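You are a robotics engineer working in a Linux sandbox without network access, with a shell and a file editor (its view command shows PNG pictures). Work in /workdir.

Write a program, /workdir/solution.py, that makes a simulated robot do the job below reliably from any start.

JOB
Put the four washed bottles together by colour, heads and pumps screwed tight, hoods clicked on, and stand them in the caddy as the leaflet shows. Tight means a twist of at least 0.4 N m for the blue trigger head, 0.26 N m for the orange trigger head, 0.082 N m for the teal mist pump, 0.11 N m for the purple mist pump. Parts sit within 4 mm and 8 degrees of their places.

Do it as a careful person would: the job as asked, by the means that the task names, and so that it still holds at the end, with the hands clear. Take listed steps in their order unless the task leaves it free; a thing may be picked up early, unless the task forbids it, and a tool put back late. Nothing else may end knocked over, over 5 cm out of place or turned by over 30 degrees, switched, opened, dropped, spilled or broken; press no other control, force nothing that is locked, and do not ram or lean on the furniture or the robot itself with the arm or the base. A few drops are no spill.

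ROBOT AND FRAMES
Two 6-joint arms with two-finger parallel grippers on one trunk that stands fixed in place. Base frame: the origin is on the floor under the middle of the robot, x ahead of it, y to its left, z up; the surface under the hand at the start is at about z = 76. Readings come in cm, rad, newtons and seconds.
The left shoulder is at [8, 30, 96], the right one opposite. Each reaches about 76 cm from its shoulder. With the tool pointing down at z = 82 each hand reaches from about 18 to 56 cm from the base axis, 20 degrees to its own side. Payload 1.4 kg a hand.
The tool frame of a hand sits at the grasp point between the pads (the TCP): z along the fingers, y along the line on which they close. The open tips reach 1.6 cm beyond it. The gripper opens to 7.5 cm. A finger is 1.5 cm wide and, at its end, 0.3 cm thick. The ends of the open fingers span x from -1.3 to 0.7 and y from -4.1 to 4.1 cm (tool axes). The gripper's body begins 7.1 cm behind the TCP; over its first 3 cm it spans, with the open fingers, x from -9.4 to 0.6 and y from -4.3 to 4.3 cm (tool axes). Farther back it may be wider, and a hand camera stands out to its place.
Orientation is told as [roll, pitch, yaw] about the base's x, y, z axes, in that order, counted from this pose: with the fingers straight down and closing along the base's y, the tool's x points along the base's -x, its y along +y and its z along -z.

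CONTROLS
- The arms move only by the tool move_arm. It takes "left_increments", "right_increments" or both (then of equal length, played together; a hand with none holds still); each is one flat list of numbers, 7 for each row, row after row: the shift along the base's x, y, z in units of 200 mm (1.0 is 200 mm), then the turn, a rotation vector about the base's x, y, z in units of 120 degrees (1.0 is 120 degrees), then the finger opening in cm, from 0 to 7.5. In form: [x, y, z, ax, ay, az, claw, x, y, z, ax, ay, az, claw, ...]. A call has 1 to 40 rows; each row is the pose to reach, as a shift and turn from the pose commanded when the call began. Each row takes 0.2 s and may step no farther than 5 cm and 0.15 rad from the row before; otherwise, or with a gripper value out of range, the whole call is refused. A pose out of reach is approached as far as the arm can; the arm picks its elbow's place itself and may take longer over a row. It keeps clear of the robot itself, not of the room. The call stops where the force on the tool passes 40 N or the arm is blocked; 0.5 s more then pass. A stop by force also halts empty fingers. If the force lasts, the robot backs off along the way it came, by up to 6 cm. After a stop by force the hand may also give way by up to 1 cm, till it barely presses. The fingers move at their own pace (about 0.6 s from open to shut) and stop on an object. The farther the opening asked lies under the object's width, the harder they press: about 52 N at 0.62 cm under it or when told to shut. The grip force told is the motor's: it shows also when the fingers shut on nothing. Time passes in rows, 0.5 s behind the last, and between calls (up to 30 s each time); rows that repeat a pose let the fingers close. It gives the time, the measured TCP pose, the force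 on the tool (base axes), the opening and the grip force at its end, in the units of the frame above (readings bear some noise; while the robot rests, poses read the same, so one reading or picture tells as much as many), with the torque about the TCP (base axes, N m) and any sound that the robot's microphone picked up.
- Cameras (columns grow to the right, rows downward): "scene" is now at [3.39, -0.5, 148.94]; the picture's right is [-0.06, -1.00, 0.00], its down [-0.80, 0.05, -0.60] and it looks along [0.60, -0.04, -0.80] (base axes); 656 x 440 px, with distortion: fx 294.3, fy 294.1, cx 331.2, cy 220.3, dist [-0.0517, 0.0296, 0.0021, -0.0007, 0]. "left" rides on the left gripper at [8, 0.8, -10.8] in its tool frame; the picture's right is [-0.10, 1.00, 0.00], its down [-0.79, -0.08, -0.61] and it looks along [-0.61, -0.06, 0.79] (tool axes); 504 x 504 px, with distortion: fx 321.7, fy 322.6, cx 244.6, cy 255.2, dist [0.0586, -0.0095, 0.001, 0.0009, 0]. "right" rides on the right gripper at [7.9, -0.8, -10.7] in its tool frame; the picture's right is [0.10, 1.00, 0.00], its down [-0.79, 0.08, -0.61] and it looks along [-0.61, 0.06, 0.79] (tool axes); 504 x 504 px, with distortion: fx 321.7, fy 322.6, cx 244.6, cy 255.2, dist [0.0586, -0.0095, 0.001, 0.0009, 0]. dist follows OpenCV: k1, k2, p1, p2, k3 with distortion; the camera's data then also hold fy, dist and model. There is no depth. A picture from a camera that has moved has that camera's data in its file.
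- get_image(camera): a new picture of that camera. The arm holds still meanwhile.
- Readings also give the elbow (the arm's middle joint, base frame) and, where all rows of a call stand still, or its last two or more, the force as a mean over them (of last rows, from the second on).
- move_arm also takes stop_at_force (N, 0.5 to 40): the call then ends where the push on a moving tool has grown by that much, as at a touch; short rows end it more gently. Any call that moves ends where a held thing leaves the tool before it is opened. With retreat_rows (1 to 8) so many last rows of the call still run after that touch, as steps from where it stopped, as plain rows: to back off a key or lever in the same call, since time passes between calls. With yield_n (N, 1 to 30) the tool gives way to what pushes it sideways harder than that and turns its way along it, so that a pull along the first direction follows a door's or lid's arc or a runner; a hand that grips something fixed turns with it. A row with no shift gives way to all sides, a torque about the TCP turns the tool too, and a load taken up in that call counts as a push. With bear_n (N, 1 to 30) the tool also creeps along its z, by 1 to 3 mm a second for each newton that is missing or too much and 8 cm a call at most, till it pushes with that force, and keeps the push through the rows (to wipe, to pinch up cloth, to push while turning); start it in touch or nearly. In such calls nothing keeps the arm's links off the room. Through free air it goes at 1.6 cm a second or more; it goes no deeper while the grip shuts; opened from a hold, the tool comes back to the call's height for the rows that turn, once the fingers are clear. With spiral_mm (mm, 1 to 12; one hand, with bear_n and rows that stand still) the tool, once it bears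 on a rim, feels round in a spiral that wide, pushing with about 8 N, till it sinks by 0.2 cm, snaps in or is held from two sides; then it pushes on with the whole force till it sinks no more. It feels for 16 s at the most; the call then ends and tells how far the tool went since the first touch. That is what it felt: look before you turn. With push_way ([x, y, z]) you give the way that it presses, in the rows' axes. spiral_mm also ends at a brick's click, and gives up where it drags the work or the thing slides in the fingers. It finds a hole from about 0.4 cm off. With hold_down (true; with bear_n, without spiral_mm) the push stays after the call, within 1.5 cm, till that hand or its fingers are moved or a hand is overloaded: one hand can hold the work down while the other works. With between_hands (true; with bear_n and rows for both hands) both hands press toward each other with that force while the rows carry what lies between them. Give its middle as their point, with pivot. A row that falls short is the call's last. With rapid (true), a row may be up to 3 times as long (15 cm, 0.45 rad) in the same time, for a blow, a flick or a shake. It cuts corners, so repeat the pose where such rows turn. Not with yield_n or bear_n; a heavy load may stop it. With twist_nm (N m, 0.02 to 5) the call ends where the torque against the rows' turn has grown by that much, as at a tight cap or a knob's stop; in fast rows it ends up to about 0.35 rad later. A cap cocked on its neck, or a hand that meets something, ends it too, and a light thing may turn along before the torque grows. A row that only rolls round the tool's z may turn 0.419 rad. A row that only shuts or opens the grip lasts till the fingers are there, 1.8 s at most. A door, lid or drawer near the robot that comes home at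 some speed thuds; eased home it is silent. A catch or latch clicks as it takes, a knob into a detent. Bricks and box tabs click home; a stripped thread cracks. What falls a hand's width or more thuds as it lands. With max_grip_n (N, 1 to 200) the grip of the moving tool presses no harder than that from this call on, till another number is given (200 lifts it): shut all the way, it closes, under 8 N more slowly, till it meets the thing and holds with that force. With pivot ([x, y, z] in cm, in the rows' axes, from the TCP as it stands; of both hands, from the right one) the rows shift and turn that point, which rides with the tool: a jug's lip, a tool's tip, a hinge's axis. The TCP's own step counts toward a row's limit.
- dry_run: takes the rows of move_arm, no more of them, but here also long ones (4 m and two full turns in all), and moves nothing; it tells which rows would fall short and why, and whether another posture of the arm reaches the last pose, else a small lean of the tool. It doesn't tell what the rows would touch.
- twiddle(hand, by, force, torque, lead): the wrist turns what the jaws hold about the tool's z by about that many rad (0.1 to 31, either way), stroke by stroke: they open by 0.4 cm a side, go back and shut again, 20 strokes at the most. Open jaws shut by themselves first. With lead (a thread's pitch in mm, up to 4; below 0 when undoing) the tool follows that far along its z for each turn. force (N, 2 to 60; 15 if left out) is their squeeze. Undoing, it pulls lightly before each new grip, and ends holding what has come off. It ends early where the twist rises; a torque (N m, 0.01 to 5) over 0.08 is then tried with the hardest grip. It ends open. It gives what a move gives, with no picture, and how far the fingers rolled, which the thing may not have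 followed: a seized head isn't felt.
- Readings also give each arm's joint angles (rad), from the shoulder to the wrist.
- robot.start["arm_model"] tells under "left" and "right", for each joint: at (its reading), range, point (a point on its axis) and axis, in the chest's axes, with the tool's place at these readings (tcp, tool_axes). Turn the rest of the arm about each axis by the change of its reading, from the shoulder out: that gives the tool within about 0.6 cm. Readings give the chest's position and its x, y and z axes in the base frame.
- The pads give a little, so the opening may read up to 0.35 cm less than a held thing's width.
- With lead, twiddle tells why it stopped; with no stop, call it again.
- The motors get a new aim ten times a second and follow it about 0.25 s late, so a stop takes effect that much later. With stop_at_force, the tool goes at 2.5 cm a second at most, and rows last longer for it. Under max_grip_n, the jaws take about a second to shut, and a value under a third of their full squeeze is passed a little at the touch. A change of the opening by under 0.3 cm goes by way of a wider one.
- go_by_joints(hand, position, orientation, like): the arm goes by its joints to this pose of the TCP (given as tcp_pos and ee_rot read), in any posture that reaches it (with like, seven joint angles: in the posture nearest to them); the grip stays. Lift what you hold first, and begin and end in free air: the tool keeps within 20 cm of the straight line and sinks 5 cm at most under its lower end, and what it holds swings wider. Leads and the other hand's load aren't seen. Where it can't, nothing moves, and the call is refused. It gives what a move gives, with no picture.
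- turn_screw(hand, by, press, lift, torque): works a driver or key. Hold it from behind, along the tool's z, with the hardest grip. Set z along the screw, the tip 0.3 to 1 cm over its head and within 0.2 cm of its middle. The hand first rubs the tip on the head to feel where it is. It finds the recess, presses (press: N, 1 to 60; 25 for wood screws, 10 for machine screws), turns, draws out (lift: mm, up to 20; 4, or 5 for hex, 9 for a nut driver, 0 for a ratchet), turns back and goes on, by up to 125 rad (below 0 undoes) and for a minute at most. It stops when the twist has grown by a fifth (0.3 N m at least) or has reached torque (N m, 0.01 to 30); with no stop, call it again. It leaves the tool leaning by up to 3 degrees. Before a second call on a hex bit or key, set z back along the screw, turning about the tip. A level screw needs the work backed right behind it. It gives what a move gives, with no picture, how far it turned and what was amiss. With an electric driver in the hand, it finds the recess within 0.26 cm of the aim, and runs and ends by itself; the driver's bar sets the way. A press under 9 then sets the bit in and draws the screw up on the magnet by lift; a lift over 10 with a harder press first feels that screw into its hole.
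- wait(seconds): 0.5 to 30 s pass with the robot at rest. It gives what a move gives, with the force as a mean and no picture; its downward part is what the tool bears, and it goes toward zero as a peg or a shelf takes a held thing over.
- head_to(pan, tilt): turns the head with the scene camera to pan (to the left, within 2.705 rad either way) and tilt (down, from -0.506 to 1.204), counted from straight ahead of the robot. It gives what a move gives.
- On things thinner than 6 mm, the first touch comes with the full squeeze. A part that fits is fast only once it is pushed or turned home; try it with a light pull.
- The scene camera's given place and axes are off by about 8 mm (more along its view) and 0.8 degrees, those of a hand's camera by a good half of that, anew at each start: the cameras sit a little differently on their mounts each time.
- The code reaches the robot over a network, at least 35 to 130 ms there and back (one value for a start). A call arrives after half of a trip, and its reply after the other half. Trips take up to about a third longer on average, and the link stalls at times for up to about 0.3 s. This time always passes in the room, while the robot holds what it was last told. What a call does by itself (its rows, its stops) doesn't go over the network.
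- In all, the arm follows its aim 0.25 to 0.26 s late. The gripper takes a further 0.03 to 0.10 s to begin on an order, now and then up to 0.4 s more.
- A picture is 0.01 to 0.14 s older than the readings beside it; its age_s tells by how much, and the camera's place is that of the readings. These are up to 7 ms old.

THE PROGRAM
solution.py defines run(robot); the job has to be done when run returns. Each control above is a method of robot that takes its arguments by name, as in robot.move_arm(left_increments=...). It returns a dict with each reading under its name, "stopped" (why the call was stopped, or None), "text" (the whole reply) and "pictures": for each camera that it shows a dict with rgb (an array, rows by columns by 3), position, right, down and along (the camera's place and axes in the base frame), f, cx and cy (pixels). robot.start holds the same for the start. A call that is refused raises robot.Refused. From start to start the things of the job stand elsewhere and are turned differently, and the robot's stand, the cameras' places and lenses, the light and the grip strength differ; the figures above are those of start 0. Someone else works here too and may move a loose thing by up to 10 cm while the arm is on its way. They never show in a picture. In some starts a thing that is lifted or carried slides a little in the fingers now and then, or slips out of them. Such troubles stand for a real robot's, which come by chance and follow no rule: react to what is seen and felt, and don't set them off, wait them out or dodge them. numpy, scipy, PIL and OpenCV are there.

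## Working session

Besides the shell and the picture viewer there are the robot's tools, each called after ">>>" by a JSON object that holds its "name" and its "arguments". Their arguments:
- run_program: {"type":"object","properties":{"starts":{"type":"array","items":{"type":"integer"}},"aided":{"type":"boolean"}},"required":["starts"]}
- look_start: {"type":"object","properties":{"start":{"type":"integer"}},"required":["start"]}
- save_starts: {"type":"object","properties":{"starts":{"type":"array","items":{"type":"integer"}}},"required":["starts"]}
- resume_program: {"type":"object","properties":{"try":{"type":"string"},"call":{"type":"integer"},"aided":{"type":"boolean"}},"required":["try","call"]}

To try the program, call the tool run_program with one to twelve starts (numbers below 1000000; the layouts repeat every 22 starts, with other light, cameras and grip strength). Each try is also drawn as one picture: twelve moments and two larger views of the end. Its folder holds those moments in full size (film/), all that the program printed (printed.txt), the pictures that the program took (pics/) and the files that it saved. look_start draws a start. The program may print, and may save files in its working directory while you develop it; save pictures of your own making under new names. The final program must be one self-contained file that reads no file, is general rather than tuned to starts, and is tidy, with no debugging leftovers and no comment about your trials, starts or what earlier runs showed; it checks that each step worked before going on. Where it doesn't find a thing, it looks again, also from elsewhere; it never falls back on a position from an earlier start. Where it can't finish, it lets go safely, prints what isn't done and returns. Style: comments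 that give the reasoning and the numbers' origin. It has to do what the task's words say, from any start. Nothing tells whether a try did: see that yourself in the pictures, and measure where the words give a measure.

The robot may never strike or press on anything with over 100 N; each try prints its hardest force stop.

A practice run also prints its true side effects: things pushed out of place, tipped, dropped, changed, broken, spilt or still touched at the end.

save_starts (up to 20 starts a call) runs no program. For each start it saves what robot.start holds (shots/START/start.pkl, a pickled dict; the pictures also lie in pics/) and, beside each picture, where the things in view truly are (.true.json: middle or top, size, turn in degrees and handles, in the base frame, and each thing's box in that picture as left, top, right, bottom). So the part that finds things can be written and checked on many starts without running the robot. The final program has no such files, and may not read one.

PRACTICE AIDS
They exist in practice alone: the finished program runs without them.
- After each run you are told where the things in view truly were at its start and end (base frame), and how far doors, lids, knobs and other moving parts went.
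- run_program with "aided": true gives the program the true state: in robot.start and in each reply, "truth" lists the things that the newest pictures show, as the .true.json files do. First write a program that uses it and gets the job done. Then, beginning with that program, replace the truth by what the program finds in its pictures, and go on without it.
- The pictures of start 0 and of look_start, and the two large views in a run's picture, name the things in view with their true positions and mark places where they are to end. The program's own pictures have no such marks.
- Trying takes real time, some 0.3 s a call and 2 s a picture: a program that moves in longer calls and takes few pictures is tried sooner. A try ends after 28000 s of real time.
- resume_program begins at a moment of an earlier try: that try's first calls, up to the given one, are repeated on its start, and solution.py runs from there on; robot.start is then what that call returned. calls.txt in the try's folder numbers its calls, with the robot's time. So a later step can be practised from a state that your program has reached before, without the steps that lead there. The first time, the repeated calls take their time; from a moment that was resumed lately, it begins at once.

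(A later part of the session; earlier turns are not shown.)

View /workdir/runs/037_start137/film.png

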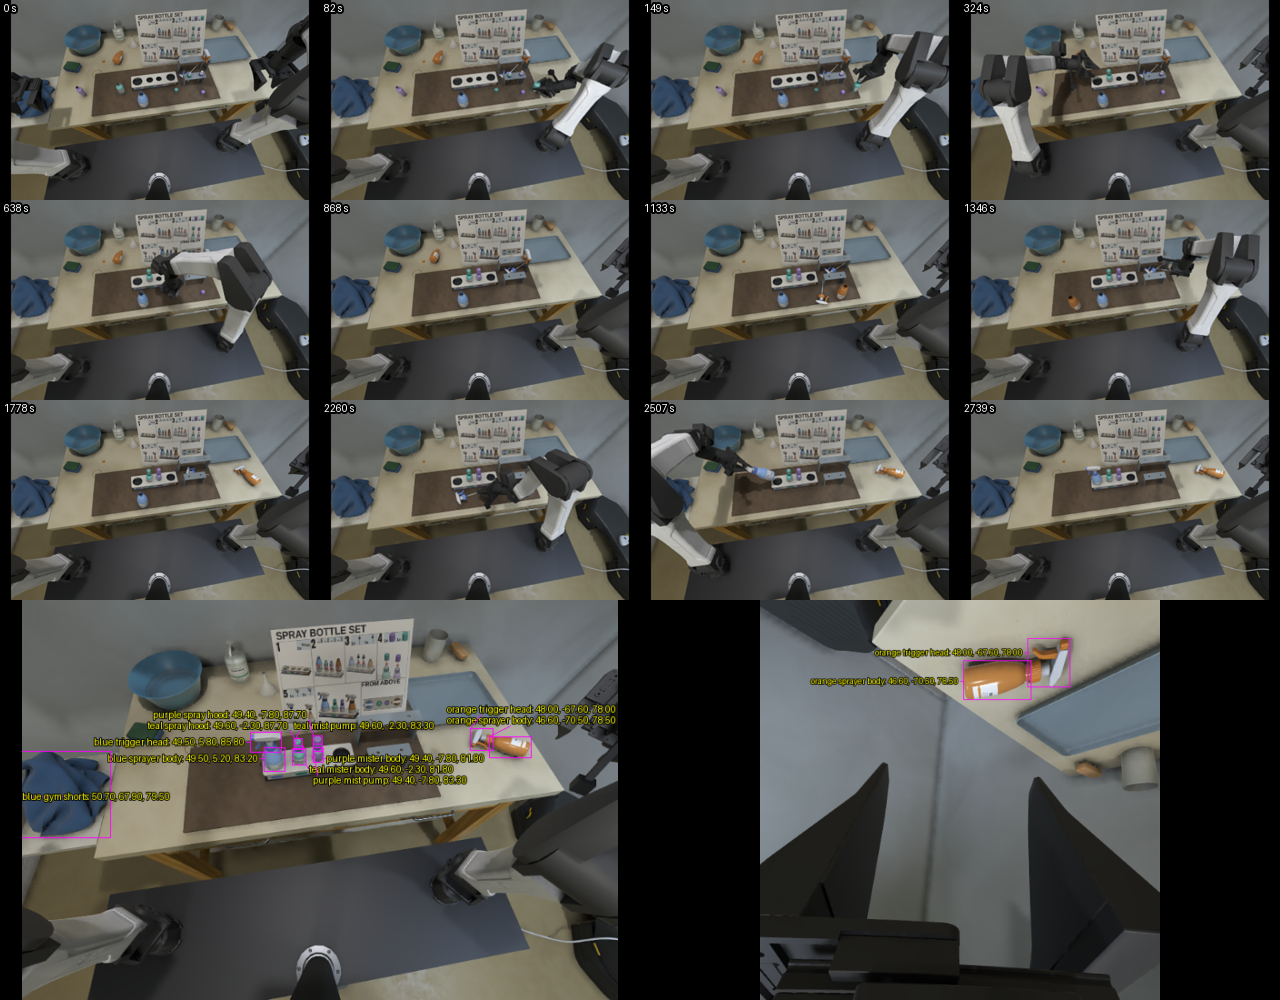

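View /workdir/runs/037_start138/film.png

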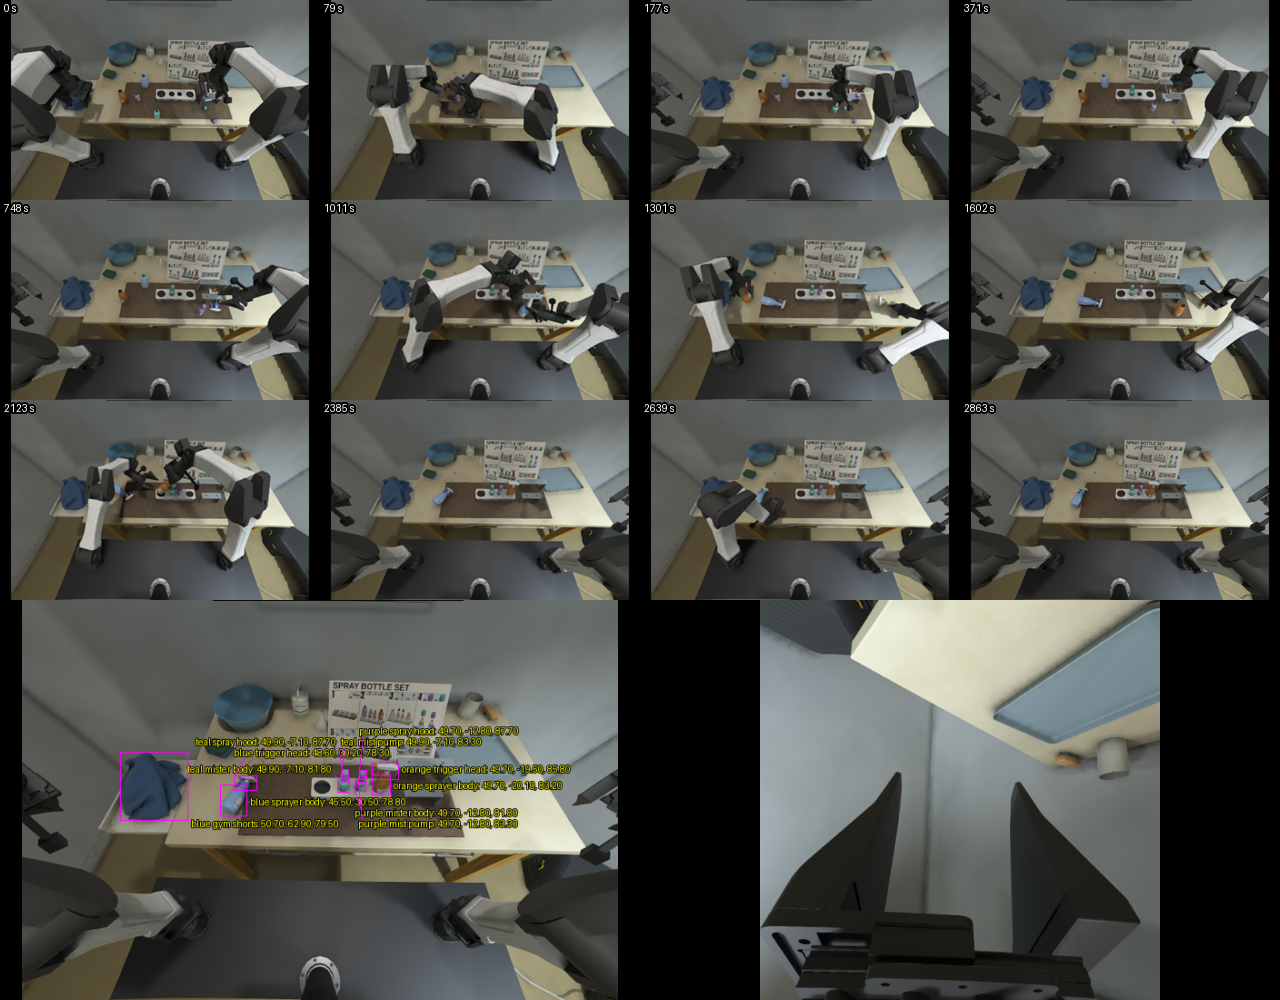

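```bash
cd /workdir; cat src/g_track.py src/g_sight.py
```

```text
# ---------------------------------------------------------------------------------------------
# Keeping track of things that have been found
# ---------------------------------------------------------------------------------------------

def without_spin(thing, cover):
    """A round thing's turn about its own axis does not show, so a fit shall leave it alone."""
    keep = np.eye(6)
    if thing.round:
        keep[3:, 3:] -= 0.99 * np.outer(thing.pose[:3, 2], thing.pose[:3, 2])
    return keep @ cover @ keep.T


def resting(thing, shift, turn):
    """Covariance for a thing that may have moved along its support, but hardly off it."""
    if abs(thing.pose[2, 2]) > 0.995:
        return spread([shift, shift, 0.06], [0.4, 0.4, turn] if thing.kinds[0] == 'body' else [1, 1, turn])
    return spread([shift, shift, 0.15], [turn / 2, turn / 2, turn])


def level(thing):
    """What stands on mat, bench or the caddy's floor is truly upright and at that height, and what
    lies there touches it."""
    floor = CADDY_FLOOR if in_caddy(thing.pose) else ground(thing.middle)
    corners = carry(thing.pose, thing.shape.corners)
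    sunk = np.max(ground(corners) - corners[:, 2])
    if thing.standing and thing.kinds[0] not in TUBE and abs(thing.pose[2, 3] - floor) < 0.6:
        thing.pose = pose([*thing.middle[:2], floor], swing(thing.pose[:3, 2], UP) @ thing.pose[:3, :3])
    elif not thing.standing and abs(sunk) < 0.5:
        thing.pose = shifted(thing.pose, sunk * UP)


def in_view(cell, thing, view, least=30):
    return len(Trace(view, [(thing.shape, thing.pose)], thing.middle, in_the_way(cell, thing), 3).uv) > least


def refit(cell, thing, views, cover, tries=2, least=0.68):
    """Moves a thing's noted pose to where the views show it and returns that Fit, or None if they
    do not show it there."""
    parts, cover = [(thing.shape, thing.pose)], without_spin(thing, cover)
    fit = max((Fit(views, parts, thing.middle, cover, in_the_way(cell, thing), 3) for _ in range(tries)),
              key=lambda f: f.support)
    cell.note('fit', thing, views, fit)
    T = fit.move @ thing.pose
    # A label or deep shade can hide the colour, but then a long, flawless outline is proof enough.
    flawless = fit.count > 80 and fit.support > 0.92
    if fit.count > 20 and fit.support > least and (flawless or any(agreement(cell, v, thing, T) > 0.2 for v in views)):
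        thing.pose, thing.missing = T, False
        return fit


def agreement(cell, view, thing, T):
    """How much of its colour a view shows where a thing at pose T has it; 1 if too little of that is
    in sight. At the right pose this is above 0.25, and nearly always above 0.5."""
    towards = at(inv(T), view.pose[:3, 3]) - thing.shape.centre
    points, white, _ = (table[np.argmax(SIDES @ towards)] for table in looks(thing.shape))
    points = carry(T, points[~white])
    seen = view.shows(points, in_the_way(cell, thing, 0.3) + [(thing.shape, T, -0.1)])
    if seen.sum() < 8 or seen.mean() < 0.4:
        return 1.0
    return lookup(view.paint(thing.colour), view.project(points[seen])[0]).mean()


def check(cell, view):
    """Notes the things that a view shows to be gone from their places."""
    for thing in cell.things:
        if thing.pose is not None and not cell.holder(thing) and agreement(cell, view, thing, thing.pose) < 0.2:
            thing.missing = True
            cell.note('text', thing, 'MISSING')
    return view


def look(cell, arm):
    return check(cell, cell.hand_view(arm))


def see_resting(cell, arm, thing, *views):
    """Finds a thing that should rest about where it is noted; failing that, looks wider and wider.
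    One view tells little about some turns, which a wide search would so leave to chance."""
    level(thing)
    if any(in_view(cell, thing, view) for view in views):
        doubt = arm.doubt(arm.q, thing.middle)
        for shift, turn, tries, least in ((0.15, 1.5, 1, 0.85), (0.3, 4, 2, 0.76), (0.7, 10, 4, 0.66)):
            if refit(cell, thing, views, resting(thing, shift, turn) + doubt, tries, least):
                thing.inspected = least > 0.7
                return
        thing.missing = True
    if thing.missing:
        raise Failed(f'the {thing} is not where it was')


def slack(arm, slide, swivel):
    """Covariance of a held thing. Flat pads fix it sideways, but it can slide along them, swivel
    between them, and roll a little about its own axis."""
    axes, thing = np.kron(np.eye(2), arm.pose[:3, :3]), arm.held
    axes[:3, 3:] = np.cross(arm.pose[:3, :3].T, thing.middle - arm.pose[:3, 3]).T
    cover = axes @ spread([slide, 0.05, slide], [0.7, swivel, 0.7]) @ axes.T
    cover[3:, 3:] += np.outer(thing.pose[:3, 2], thing.pose[:3, 2]) * (0.6 * swivel * DEG) ** 2
    return cover


SLIPS = ((0.1, 1.5, 1, 0.86), (0.25, 5, 2, 0.78), (0.6, 14, 5, 0.68))  # slide, swivel, tries, least support


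def see_held(cell, arm, view):
    """Finds a held thing in its hand's picture: near where it was, else swung far round between the
    pads. A stubby collar matches fairly well at a wrong angle, so only a good match ends the search."""
    trials = [(0, *slip) for slip in SLIPS] + [(way * far, 0.6, 14, 3, 0.8) for far in (30, 55, 80) for way in (1, -1)]
    grip, best = arm.grip, 0
    for swung, slide, swivel, tries, least in trials if in_view(cell, arm.held, view) else ():
        arm.held.pose = arm.pose @ spin(1, swung * DEG) @ grip
        fit = best < 0.84 and refit(cell, arm.held, [view], slack(arm, slide, swivel), tries, max(least, best + 0.1))
        if fit:
            arm.grip, best = inv(arm.pose) @ arm.held.pose, fit.support
    arm.locate()
    return best > 0


def fit_base(cell, view, base, pivot):
    """Fits what a held thing is to go on or in: a bottle, or else the caddy. None if too little shows."""
    shape, T = (base.shape, base.pose) if base else (CADDY, HOME)
    blockers = [blocker for blocker in in_the_way(cell, base) if blocker[0] is not shape]
    fit = Fit([view], [(shape, T)], pivot, spread(0.2, 0.3), blockers, 3)
    cell.note('text', f'base n{fit.count} sup{fit.support:.2f}', fit.step)
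    return fit if fit.count > 60 and fit.support > 0.7 else None


def sight(cell, arm, base, goal=None):
    """Finds exactly how a held thing stands to its base (see fit_base). One camera tells little
    along its line of sight, and a hand's own often does not show the base at all, so the other
    hand looks too. Given the tool's goal it goes where it sees well and is out of the way, else it
    looks from where it is. Returns whether the held thing showed."""
    thing, other, here = arm.held, cell.other(arm), arm.q
    views = [look(cell, arm)]
    seen = see_held(cell, arm, views[0])
    if not other.parked:
        views.append(look(cell, other))
    views = [v for v in views if (in_view(cell, base, v, 70) if base else fit_base(cell, v, None, thing.middle))]
    if goal is not None and not other.held:
        low = carry(thing.pose, thing.shape.skin(1.2))
        points = np.vstack([low, low[low[:, 2] < low[:, 2].min() + 5] * [1, 1, 0] + (low[:, 2].min() - 2) * UP])
        beside = [part for T in (arm.pose, goal, backed(goal, BACK)) for part in arm.shapes(arm.posture(T), FULL_OPEN)]
        for _ in range(2 - len(views)):
            views += filter(None, [look_at(cell, [other], points, 23, views, [thing, base], beside)])
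    if base and views:
        see_resting(cell, other if len(views) > 1 else arm, base, *views)
    elif base and goal is not None:  # the other hand cannot get there, so this one looks from aside
        aside = look_at(cell, [arm], carry(base.pose, base.shape.skin(1.2)), 19, without=[base])
        see_resting(cell, arm, base, *filter(None, [aside]))
        travel(cell, arm, here)
        arm.refuge = arm.pose
        return see_held(cell, arm, look(cell, arm))
    return compare(cell, arm, base, views) or seen


def compare(cell, arm, base, views):
    """Each view is tied to the base, so that the arms' errors cancel. What it then tells of the
    held thing counts by the weight of its fit, less what the tie leaves open."""
    thing, start, pivot = arm.held, arm.held.pose, arm.held.middle
    doubt = 1.5 * arm.doubt(arm.q, pivot) + spread(0.08, 0.3)
    weight, pull, slips = np.zeros((6, 6)), np.zeros(6), []
    for view in views:
        tie = in_view(cell, thing, view) and fit_base(cell, view, base, pivot)
        if not tie:
            continue
        view.pose = inv(tie.move) @ view.pose
        sure = np.linalg.inv(np.linalg.inv(tie.weight + tie.prior) + spread(0.03, 0.2))
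        for slide, swivel, tries, least in SLIPS[:2]:  # its own hand has seen any larger slip
            fit = refit(cell, thing, [view], slack(arm, slide, swivel) + doubt, tries + 1, least - 0.04)
            if fit:
                share = sure @ np.linalg.inv(sure + fit.weight)
                weight += share @ fit.weight
                pull += share @ (fit.weight + fit.prior) @ step_between(start, thing.pose, pivot)
                thing.pose, slips = start, slips + [(slide, swivel)]
                break
    if slips:
        # Part of the difference is the arm's error, the rest lies in the grip.
        loose = slack(arm, *max(slips))
        cover = np.linalg.inv(weight + np.linalg.inv(without_spin(thing, loose + doubt)))
        seen = nudged(start, cover @ pull, pivot)
        cell.note('text', 'COMPARE', len(slips), max(slips), cover @ pull * [1, 1, 1, 57, 57, 57], np.sqrt(np.diag(cover)) * [1, 1, 1, 57, 57, 57])
        arm.learn(arm.q, seen @ inv(arm.grip), np.linalg.inv(cover + loose + spread(0.1, 1)), pivot)
        arm.grip = inv(arm.tool(arm.q)) @ seen
        arm.locate()
    return bool(slips)


def inspect(cell, thing):
    """What lies is seen from close by and from two sides before a grasp is chosen for it; a hood
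    from both its ends."""
    if thing.standing or thing.inspected:
        return
    views, hood = [], thing.kinds == ('hood',)
    for way in (1, -1):
        points, side = carry(thing.pose, thing.shape.skin(1.5)), hood * way * thing.pose[:3, 2]
        views += filter(None, [look_at(cell, cell.arms.values(), points, 19, views, [thing], side=side)])
    if views and not refit(cell, thing, views, spread(0.35, 5), 3):
        thing.missing = True
        raise Failed(f'the {thing} is not where it was')
    if hood:
        set_right_way_round(cell, thing, views)
    thing.inspected = True


def find_missing(cell, colour):
    """Looks for what is gone from its place: from the head, then round where it was, then elsewhere.
    What two searches have not found waits till it is the turn of its colour."""
    lost = [thing for thing in cell.things if thing.missing and (thing.searches < 2 or thing.colour == colour)]
    if not lost:
        return
    hints = [thing.middle for thing in lost if thing.pose is not None]
    for thing in lost[:]:
        thing.pose, thing.losses = None, thing.losses + 1
        # A bottle whose thread has only just taken may have come apart, if it keeps eluding the eye.
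        if len(thing.kinds) == 2 and not thing.tight and (thing.searches or thing.losses > 2):
            lost.append(cell.take_apart(thing))
    cell.wary = True
    try:
        park(cell, *cell.arms.values())
        views = [check(cell, cell.scene_view())]
        for x, y, _ in hints[:2]:
            views += filter(None, [look_at(cell, cell.arms.values(), area((x - 9, x + 9), (y - 9, y + 9)), 27, views)])
    finally:
        cell.wary = False
    survey(cell, [thing for thing in cell.things if thing.missing and (thing in lost or thing.pose is not None)], views)


# ---------------------------------------------------------------------------------------------
# Looking for things
# ---------------------------------------------------------------------------------------------

def in_the_way(cell, thing, grow=0.03):
    """What may hide a thing."""
    return [(s, T, grow) for s, T in FURNITURE + [(TRAY, TRAY_POSE)] + cell.loose(thing)]


def look_at(cell, arms, points, distance, earlier=(), without=(), beside=(), side=(0, 0, 0)):
    """A picture of points from about that distance, by whichever of arms shows most of them from
    a side that the earlier views have not, or from the side given. None if no hand can get there.
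    The other arm is parked first, unless it is at work; beside is then the room that it needs."""
    target, count, found = points.mean(0), 8000, []
    for arm in arms:
        blockers = FURNITURE + cell.loose(arm.held, *without) + cell.other(arm).shapes() * bool(beside)
        ways = at(spin(2, RNG.uniform(-np.pi, np.pi, count)) @ spin(1, RNG.uniform(0.6 if beside else 0.2, 1.3, count)), UP)
        far = distance * RNG.uniform(0.85, 1.4, count)
        # The camera aims below the target, which so stays above the fingers in the picture.
        cameras = (pose(target + far[:, None] * ways, swing(UP, -ways))
                   @ spin(2, RNG.uniform(-np.pi, np.pi, count)) @ spin(0, RNG.uniform(-0.45, -0.1, count)))
        postures = arm.posture(cameras @ inv(arm.mount))
        novelty = np.min([np.sin(angle(ways, v.pose[:3, 3] - target)) for v in earlier] + [np.full(count, 0.9)], 0)
        merits = (1.5 * novelty - 4 * abs(ways @ side - 0.65) - far / distance - 0.1 * norm(postures - arm.q, axis=1)
                  + np.minimum(leeway(postures), 0.3))
        if arm.held:
            merits -= 0.1 * peril(at(cameras @ inv(arm.mount) @ arm.grip, arm.held.shape.centre))
        usable = (leeway(postures) > 0.12) & (above_bench(cameras @ inv(arm.mount), arm.opening) > 3 + TALLEST * cell.wary)
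        chosen = np.flatnonzero(usable)
        chosen = chosen[np.argsort(-merits[chosen] - RNG.uniform(0, 0.7, len(chosen)))[:240 if beside else 80]]
        obstacles = standing_by(cell, arm) + list(beside)
        for i in chosen[clearance(arm, postures[chosen], arm.opening, obstacles, arm.load) > 1.7][:70] if len(chosen) else ():
            eye, tool, local = cameras[i, :3, 3], cameras[i] @ inv(arm.mount), carry(inv(cameras[i]), points)
            slope = local[:, :2] / local[:, 2:]
            seen = (abs(slope) < 0.7).all(1) & (slope[:, 1] < 0.35)
            for shape, T in blockers + fingers(tool, arm.opening) + ([(arm.held.shape, tool @ arm.grip)] if arm.held else []):
                seen &= shape.entry(T, eye, points - eye) > 1
            found.append((merits[i] + 3 * seen.mean(), arm, postures[i]))
    for _, arm, posture in sorted(found, key=lambda f: -f[0])[:3]:
        try:
            if not beside:
                park(cell, cell.other(arm))
            travel(cell, arm, posture)
            view = cell.hand_view(arm)
            view.robot += [(arm.held.shape, inv(arm.mount) @ arm.grip, 0.3)] if arm.held else []
            return view
        except Blocked:
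            continue


def area(xs, ys):
    return box(np.linspace(*xs, 7), np.linspace(*ys, 7), [MAT_TOP + 1.5])


# Directions spread evenly over the sphere, along a spiral that advances by the golden angle.
< truncated lines 284-306 >
...ss Evidence:
    """What each pixel of a view says for (up to 1) or against (down to -1) a part being there."""

    CELL = 3  # what lies behind a pixel is worked out for every third one

    def __init__(self, view, known):
        self.view, self.eye, self.maps = view, view.pose[:3, 3], {}
        v, u = np.mgrid[1:view.size[1]:self.CELL, 1:view.size[0]:self.CELL]
        self.rays, self.grid = view.rays(np.c_[u.ravel(), v.ravel()]), u.shape
        floor = (MAT_TOP - self.eye[2]) / np.minimum(self.rays[:, 2], -1e-3)
        points = self.eye + floor[:, None] * self.rays
        on_bench = within(points, (BENCH_X[0], BENCH_Y[0], 0), (BENCH_X[1], BENCH_Y[1], 99))
        plain = self.entry([(PUMP_RACK, HOME, 0.1), (HEAD_RACK, HOME, 0.1), (TRAY, TRAY_POSE, 0.1)])
        # Caddy, leaflet and clutter bear the job's colours too, and so may what lies beyond the bench.
        busy = self.entry([(s, T, 0.3) for s, T in [(CADDY, HOME), (LEAFLET, HOME)] + CLUTTER])
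        self.trust = self.full(np.where((busy > plain) | (busy > floor) & on_bench, 1, 0.4))
        self.depth = np.minimum(plain, busy + 0.5)
        self.leave_out([(s, view.pose @ T, grow + 0.1) for s, T, grow in view.robot] + [(s, T, 0.25) for s, T in known])
        # White shows where it is unlike the mat or the bench behind it.
        self.white = np.zeros_like(self.trust)
        for level in (MAT_TOP, BENCH_TOP):
            behind = self.full(on_bench & (ground(points) == level) & (self.depth == np.inf)) > 0
            if behind.sum() > 500:
                tints = view.tints[behind]
                nearer = norm(tints[:, :2] - np.median(tints[::7, :2], 0), axis=1) - norm(tints[:, :2], axis=1)
                self.white[behind] = np.minimum(np.maximum(nearer / 0.15, -0.8), 0.8 * ramp(tints[:, 2], -0.3, 0.1))

    def entry(self, shapes):
        return np.min([s.entry(T, self.eye, self.rays, grow) for s, T, grow in shapes], 0)

    def leave_out(self, shapes):
        self.depth[self.entry(shapes) < np.inf] = 0
        self.maps = {}

    def full(self, coarse):
        return cv2.resize(np.float32(coarse.reshape(self.grid)), tuple(self.view.size), interpolation=cv2.INTER_NEAREST)

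    def map(self, colour):
        """For each pixel: the evidence for that colour, that for white, and how far one sees there."""
        if colour not in self.maps:
            own, coloured = self.view.paint(colour), np.max([self.view.paint(c) for c in HUES], 0)
            # Another paint may be another thing in front, or a gleam, so it speaks less against this one.
            against = (1 - own) * (1 - 0.7 * np.maximum(coloured, self.white))
            values = np.dstack([own * self.trust - 0.7 * against, 0.5 * self.white * (1 - coloured) - 0.3 * own])
            self.maps[colour] = np.dstack([cv2.GaussianBlur(values, (0, 0), 1), np.where(self.view.lit, self.full(self.depth), 0)])
        return self.maps[colour]

    def rays_through(self, colour, count):
        """Rows of the eye and a ray through a random pixel of that colour."""
        value, _, front = np.moveaxis(self.map(colour), -1, 0)
        pixels = np.argwhere((value > 0.5) & (front > 0))[:, ::-1]
        pixels = pixels[RNG.integers(len(pixels), size=count)] if len(pixels) > 3 else pixels[:0]
        return np.c_[np.tile(self.eye, (len(pixels), 1)), self.view.rays(pixels)]

    def at(self, points, colour, white=False):
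        """The evidence at points, and whether each is in sight."""
        uv, depth = self.view.project(points)
        values = lookup(self.map(colour), uv)
        seen = (depth < values[..., 2]) & (depth > 2) & (uv > 0).all(-1) & (uv < self.view.size).all(-1)
        return np.where(white, values[..., 1], values[..., 0]) * seen, seen

    def of(self, thing, T):
        """For a thing at poses T: the evidence summed over its picture, that at its coloured points
        alone, and the number of these that are in sight."""
        towards = at(inv(T), self.eye) - thing.shape.centre
        points, white, size = (table[np.argmax(towards @ SIDES.T, -1)] for table in looks(thing.shape))
        values, seen = self.at(carry(T, points), thing.colour, white)
        return np.array([values.sum(-1) * size / np.maximum(norm(towards, axis=-1), 12),
                         (values * ~white).sum(-1), (seen & ~white).sum(-1)])


def weigh(evidences, thing, T):
    return sum(e.of(thing, T) for e in evidences)


def laid(shape, guesses):
    """Poses from rows of x, y, yaw, tilt, roll and a height, or 0 for lying on mat or bench."""
    x, y, yaw, tilt, roll, height = guesses.T
    T = pose(np.c_[x, y, 0 * x]) @ spin(2, yaw) @ spin(1, tilt) @ spin(2, roll)
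    corners = carry(T, shape.corners[::3])
    T[:, 2, 3] = np.where(height > 0, height, (ground(corners) - corners[..., 2]).max(1))
    return T


def ways_to_rest(thing):
    """Each as the mean and spread of the tilt in degrees, the height (see laid; None for any), how
    many poses of that kind are tried on the edges, and a handicap for the rarer kinds."""
    leaning = (90, 50, None, 6, 0.04)
    return {'body': [(0, 0, 0, 2, 0), (0, 0, CADDY_FLOOR, 1, 0.03), (95, 7, 0, 4, 0), leaning],
            'hood': [(0, 0, 0, 2, 0), (90, 0, 0, 3, 0.02), (0, 0, MAT_TOP + HOOD_SEAT, 1, 0.02), leaning],
            'pump': [(0, 0, PUMP_RACK.high[2], 1, 0), (100, 8, 0, 4, 0), (0, 0, MAT_TOP + LOOSE['pump'], 1, 0.01), leaning],
            'head': [(0, 0, HEAD_RACK.high[2], 2, 0), (98, 9, 0, 8, 0), (180, 0, 0, 2, 0.03),
                     (0, 0, MAT_TOP + LOOSE['head'], 2, 0.01), leaning]}[thing.kinds[0]]


def first_guesses(thing, evidences, way):
    """Random poses of one kind, each covering a pixel of the thing's colour."""
    tilt, loose, height, wanted, _ = way
    count = 60000 if height is None else 700 * wanted + 500
    eyes, rays = np.hsplit(np.vstack([e.rays_through(thing.colour, count // len(evidences)) for e in evidences]), 2)
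    if height is None and len(rays):
        # With the height unknown, only spots count that have the colour in the other views too.
        spots = eyes + rays * (RNG.uniform(BENCH_TOP, 92, (len(rays), 1)) - eyes[:, 2:]) / rays[:, 2:]
        agreed = sum(e.at(spots, thing.colour)[0] for e in evidences) + RNG.uniform(0, 1.5, len(spots))
        spots = np.tile(spots[np.argsort(-agreed)[:1500]], (6, 1))
    points, white, _ = looks(thing.shape)
    n, own = len(spots if height is None and len(rays) else rays), points[~white]
    roll = RNG.choice([-90, 90], n) + RNG.normal(0, loose, n)  # a head lies on its side
    guesses = np.c_[np.zeros((n, 2)), RNG.uniform(-np.pi, np.pi, n), RNG.normal(tilt, loose, n) * DEG, roll * DEG,
                    np.full(n, 1 if height is None else height)]
    if n:
        T = laid(thing.shape, guesses)
        points = (T[:, :3, :3] @ own[RNG.integers(len(own), size=n), :, None])[..., 0] + T[:, :3, 3]
        if height is None:
            guesses[:, [0, 1, 5]] += spots - points
        else:
            guesses[:, :2] = (eyes + rays * (points - eyes)[:, 2:] / rays[:, 2:] - points)[:, :2]
    return guesses


def candidates(thing, evidences, way, obstacles):
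    """The likeliest poses of one kind by colour: the best first guesses, bettered by random steps."""
    shape, (tilt, loose, height, wanted, _) = thing.shape, way
    marks = np.array([[0, 0, 0], [3 * (not thing.round), 0, shape.high[2]]])

    def distinct(guesses, scores, count):
        best = np.argsort(-scores)[:1500]
        chosen, guesses, scores, places = [], guesses[best], scores[best], carry(laid(shape, guesses[best]), marks)
        while len(chosen) < count and scores.max() > 0:
            chosen.append(scores.argmax())
            scores[norm(places - places[chosen[-1]], axis=2).max(1) < 0.15 * shape.high[2] + 0.6] = 0
        return guesses[chosen]

    guesses = first_guesses(thing, evidences, way)
    if not len(guesses):
        return []
    scores = weigh(evidences, thing, laid(shape, guesses))[0]
    for size, kept in ((1.2, 40), (1, 24), (0.8, 14), (0.6, 8), (0.5, 6), (0.4, 4), (0.3, 4), (0.2, 4)):
        guesses = distinct(guesses, scores, kept * wanted)
        if not len(guesses):
            return []
        steps = RNG.normal(size=(8 + 160 // kept, len(guesses), 6)) * size * [0.5, 0.5, 0.3, 0.2, 0.25, 0.6 * (height is None)]
        steps[0] = 0
        trials = guesses + steps
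        trials[..., 3] = np.clip(trials[..., 3], (tilt - 2 * loose) * DEG, (tilt + 2 * loose) * DEG)
        scores = weigh(evidences, thing, laid(shape, trials.reshape(-1, 6)))[0].reshape(len(steps), -1)
        guesses, scores = trials[scores.argmax(0), np.arange(len(guesses))], scores.max(0)
    # What is raised or leans needs something to rest on, and nothing reaches deep into something else.
    points = carry(laid(shape, guesses), shape.skin(1.0))
    if height != 0:
        scores[gaps(points, obstacles, 2, False).min(1) > 1.2] = 0
    if not height:
        scores[gaps(points, FURNITURE, 2).min(1) < -1] = 0
    return laid(shape, distinct(guesses, scores, wanted))


def search(cell, thing, evidences):
    """Colours propose poses, and edges choose among them. Leaves the thing at the best pose and
    returns True if that is convincing, else at the most colourful one, or at None."""
    views, blockers, found = [e.view for e in evidences], in_the_way(cell, thing), []
    for way in ways_to_rest(thing):
        for guess in candidates(thing, evidences, way, cell.scenery(thing)):
            thing.pose = guess
            for shift, turn in ((0.4, 9), (0.3, 6), (0.2, 3)):
                cover = spread(shift, turn) if way[1] else resting(thing, shift, turn)
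                sight = unit(thing.middle - views[-1].pose[:3, 3])  # along it, one view tells least
                cover[:3, :3] += np.outer(sight, sight) * (3 * shift) ** 2 * (way[2] is None)
                fit = Fit(views, [(thing.shape, thing.pose)], thing.middle, without_spin(thing, cover), blockers, 3)
                thing.pose = fit.move @ thing.pose
                if fit.support < 0.7 - 0.03 * turn:
                    break
            score, agreed, seen = weigh(evidences, thing, thing.pose)
            enough = fit.count > 40 and seen > 12 and agreed > 0.2 * seen
            # A wrong pose matches one view more easily than several.
            single = sum(trace.share for trace in fit.traces) < 1
            found.append((fit.support * enough - way[4] - 0.06 * single, score, thing.pose))
        if found and max(f[0] for f in found) > 0.88:
            break
    # A right pose finds edges under 85 to 100 % of its outline, a wrong one under 75 % at most.
    sure = [f for f in found if f[0] > 0.78]
    cell.note('text', thing, 'search', len(views), np.sort([f[0] for f in found])[::-1][:3])
    thing.pose = (max(sure, key=lambda f: f[0]) if sure else max(found, key=lambda f: f[1], default=[None] * 3))[2]
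    return bool(sure)


def set_right_way_round(cell, hood, views):
    """A hood's outline is the same either way round. But the darkest part of its open end has about
    a fifth of the hood's full brightness, that of its closed end more than half."""
    height, votes = hood.shape.high[2], 0
    for view, way in itertools.product(views, (-1, 1)):
        facing = way * hood.pose[:3, 2] @ unit(view.pose[:3, 3] - hood.middle)
        end = carry(hood.pose, lathe([(radius, height * (0.5 + 0.52 * way)) for radius in (0.25, 0.5, 0.75)]))
        end = end[view.shows(end, in_the_way(cell, hood, 0.2))]
        if facing > 0.35 and len(end) > 40:
            dark, full = (np.percentile(lookup(view.rgb, view.project(points)[0]).max(1), share)
                          for points, share in ((end, 20), (carry(hood.pose, 0.9 * hood.shape.skin(0.4)), 85)))
            cell.note('text', 'END', hood, way, facing, dark / full)
            votes += way * facing * np.clip(dark / full - 0.5, -0.25, 0.25)
    if votes < 0:
        hood.pose = hood.pose @ pose(height * UP) @ spin(0, np.pi)


# The left and right half of the work. Then, for when nothing hints at a thing: the racks, behind
# the caddy, the tray, and the bench's far left, its two ends and its front edge.
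AREAS = [area(*spans) for spans in (((-19, 22), (-8, 48)), ((-19, 14), (-46, -8)), ((0, 14), (-38, -14)), ((4, 15), (-16, 16)),
                                    ((8, 34), (-70, -38)), ((12, 36), (6, 46)), ((-19, 10), (-72, -40)),
                                    ((-19, 14), (38, 60)), ((-19, -4), (-20, 20)))]


def overview(cell):
    """Views of everything, from above whatever may stand on the bench."""
    views, cell.wary = [cell.scene_view()], True
    for hand, points, distance in [('left', AREAS[0], 36)] * 2 + [('right', AREAS[1], 30)] * 2:
        views += filter(None, [look_at(cell, [cell.arms[hand]], points, distance, views)])
    cell.wary = False
    return views


def survey(cell, lost, views):
    """Finds the things in lost, first in the views given, then from as many further places as it
    takes. Those that stay unseen are left without a pose."""
    for thing in lost:
        thing.pose, thing.missing, thing.inspected, thing.stationed = None, True, False, False
        thing.searches += 1
    lost, areas = sorted(lost, key=lambda t: -t.shape.high[2]), itertools.cycle(AREAS[2:])
    for count in range(16):
        # A thing may still be rolling or toppling, so a fresh view is not tied to old ones.
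        evidences = [Evidence(view, cell.loose(*lost)) for view in views[-3 if count else 0:]]
        for recent in [evidences, evidences[-2:], evidences[-1:]][:min(count, 2) + 1]:
            # What is found is left out of the evidence, which may clear the way for another part of its colour.
            colours = set(CLOSURE)
            while colours:
                tried, colours = [t for t in lost if t.colour in colours], set()
                for thing in tried:
                    hint = thing.pose if recent is not evidences else None
                    if search(cell, thing, recent):
                        lost.remove(thing)
                        thing.missing, thing.searches = False, 0
                        if thing.kinds == ('hood',):
                            set_right_way_round(cell, thing, [e.view for e in recent])
                        colours.add(thing.colour)
                        for evidence in evidences:
                            evidence.leave_out([(thing.shape, thing.pose, 0.25)])
                    elif hint is not None:
                        thing.pose = hint
        if not lost:
            return
        thing = lost[count // 3 % len(lost)]
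        if thing.pose is not None and count % 4 < 3:
            points, distance = carry(thing.pose, thing.shape.skin(1.5)), 21
        else:
            points, distance = next(areas), 26
        views = views[-3:] + list(filter(None, [look_at(cell, cell.arms.values(), points, distance, views[-3:], lost)]))
    for thing in lost:
        thing.pose = None
```

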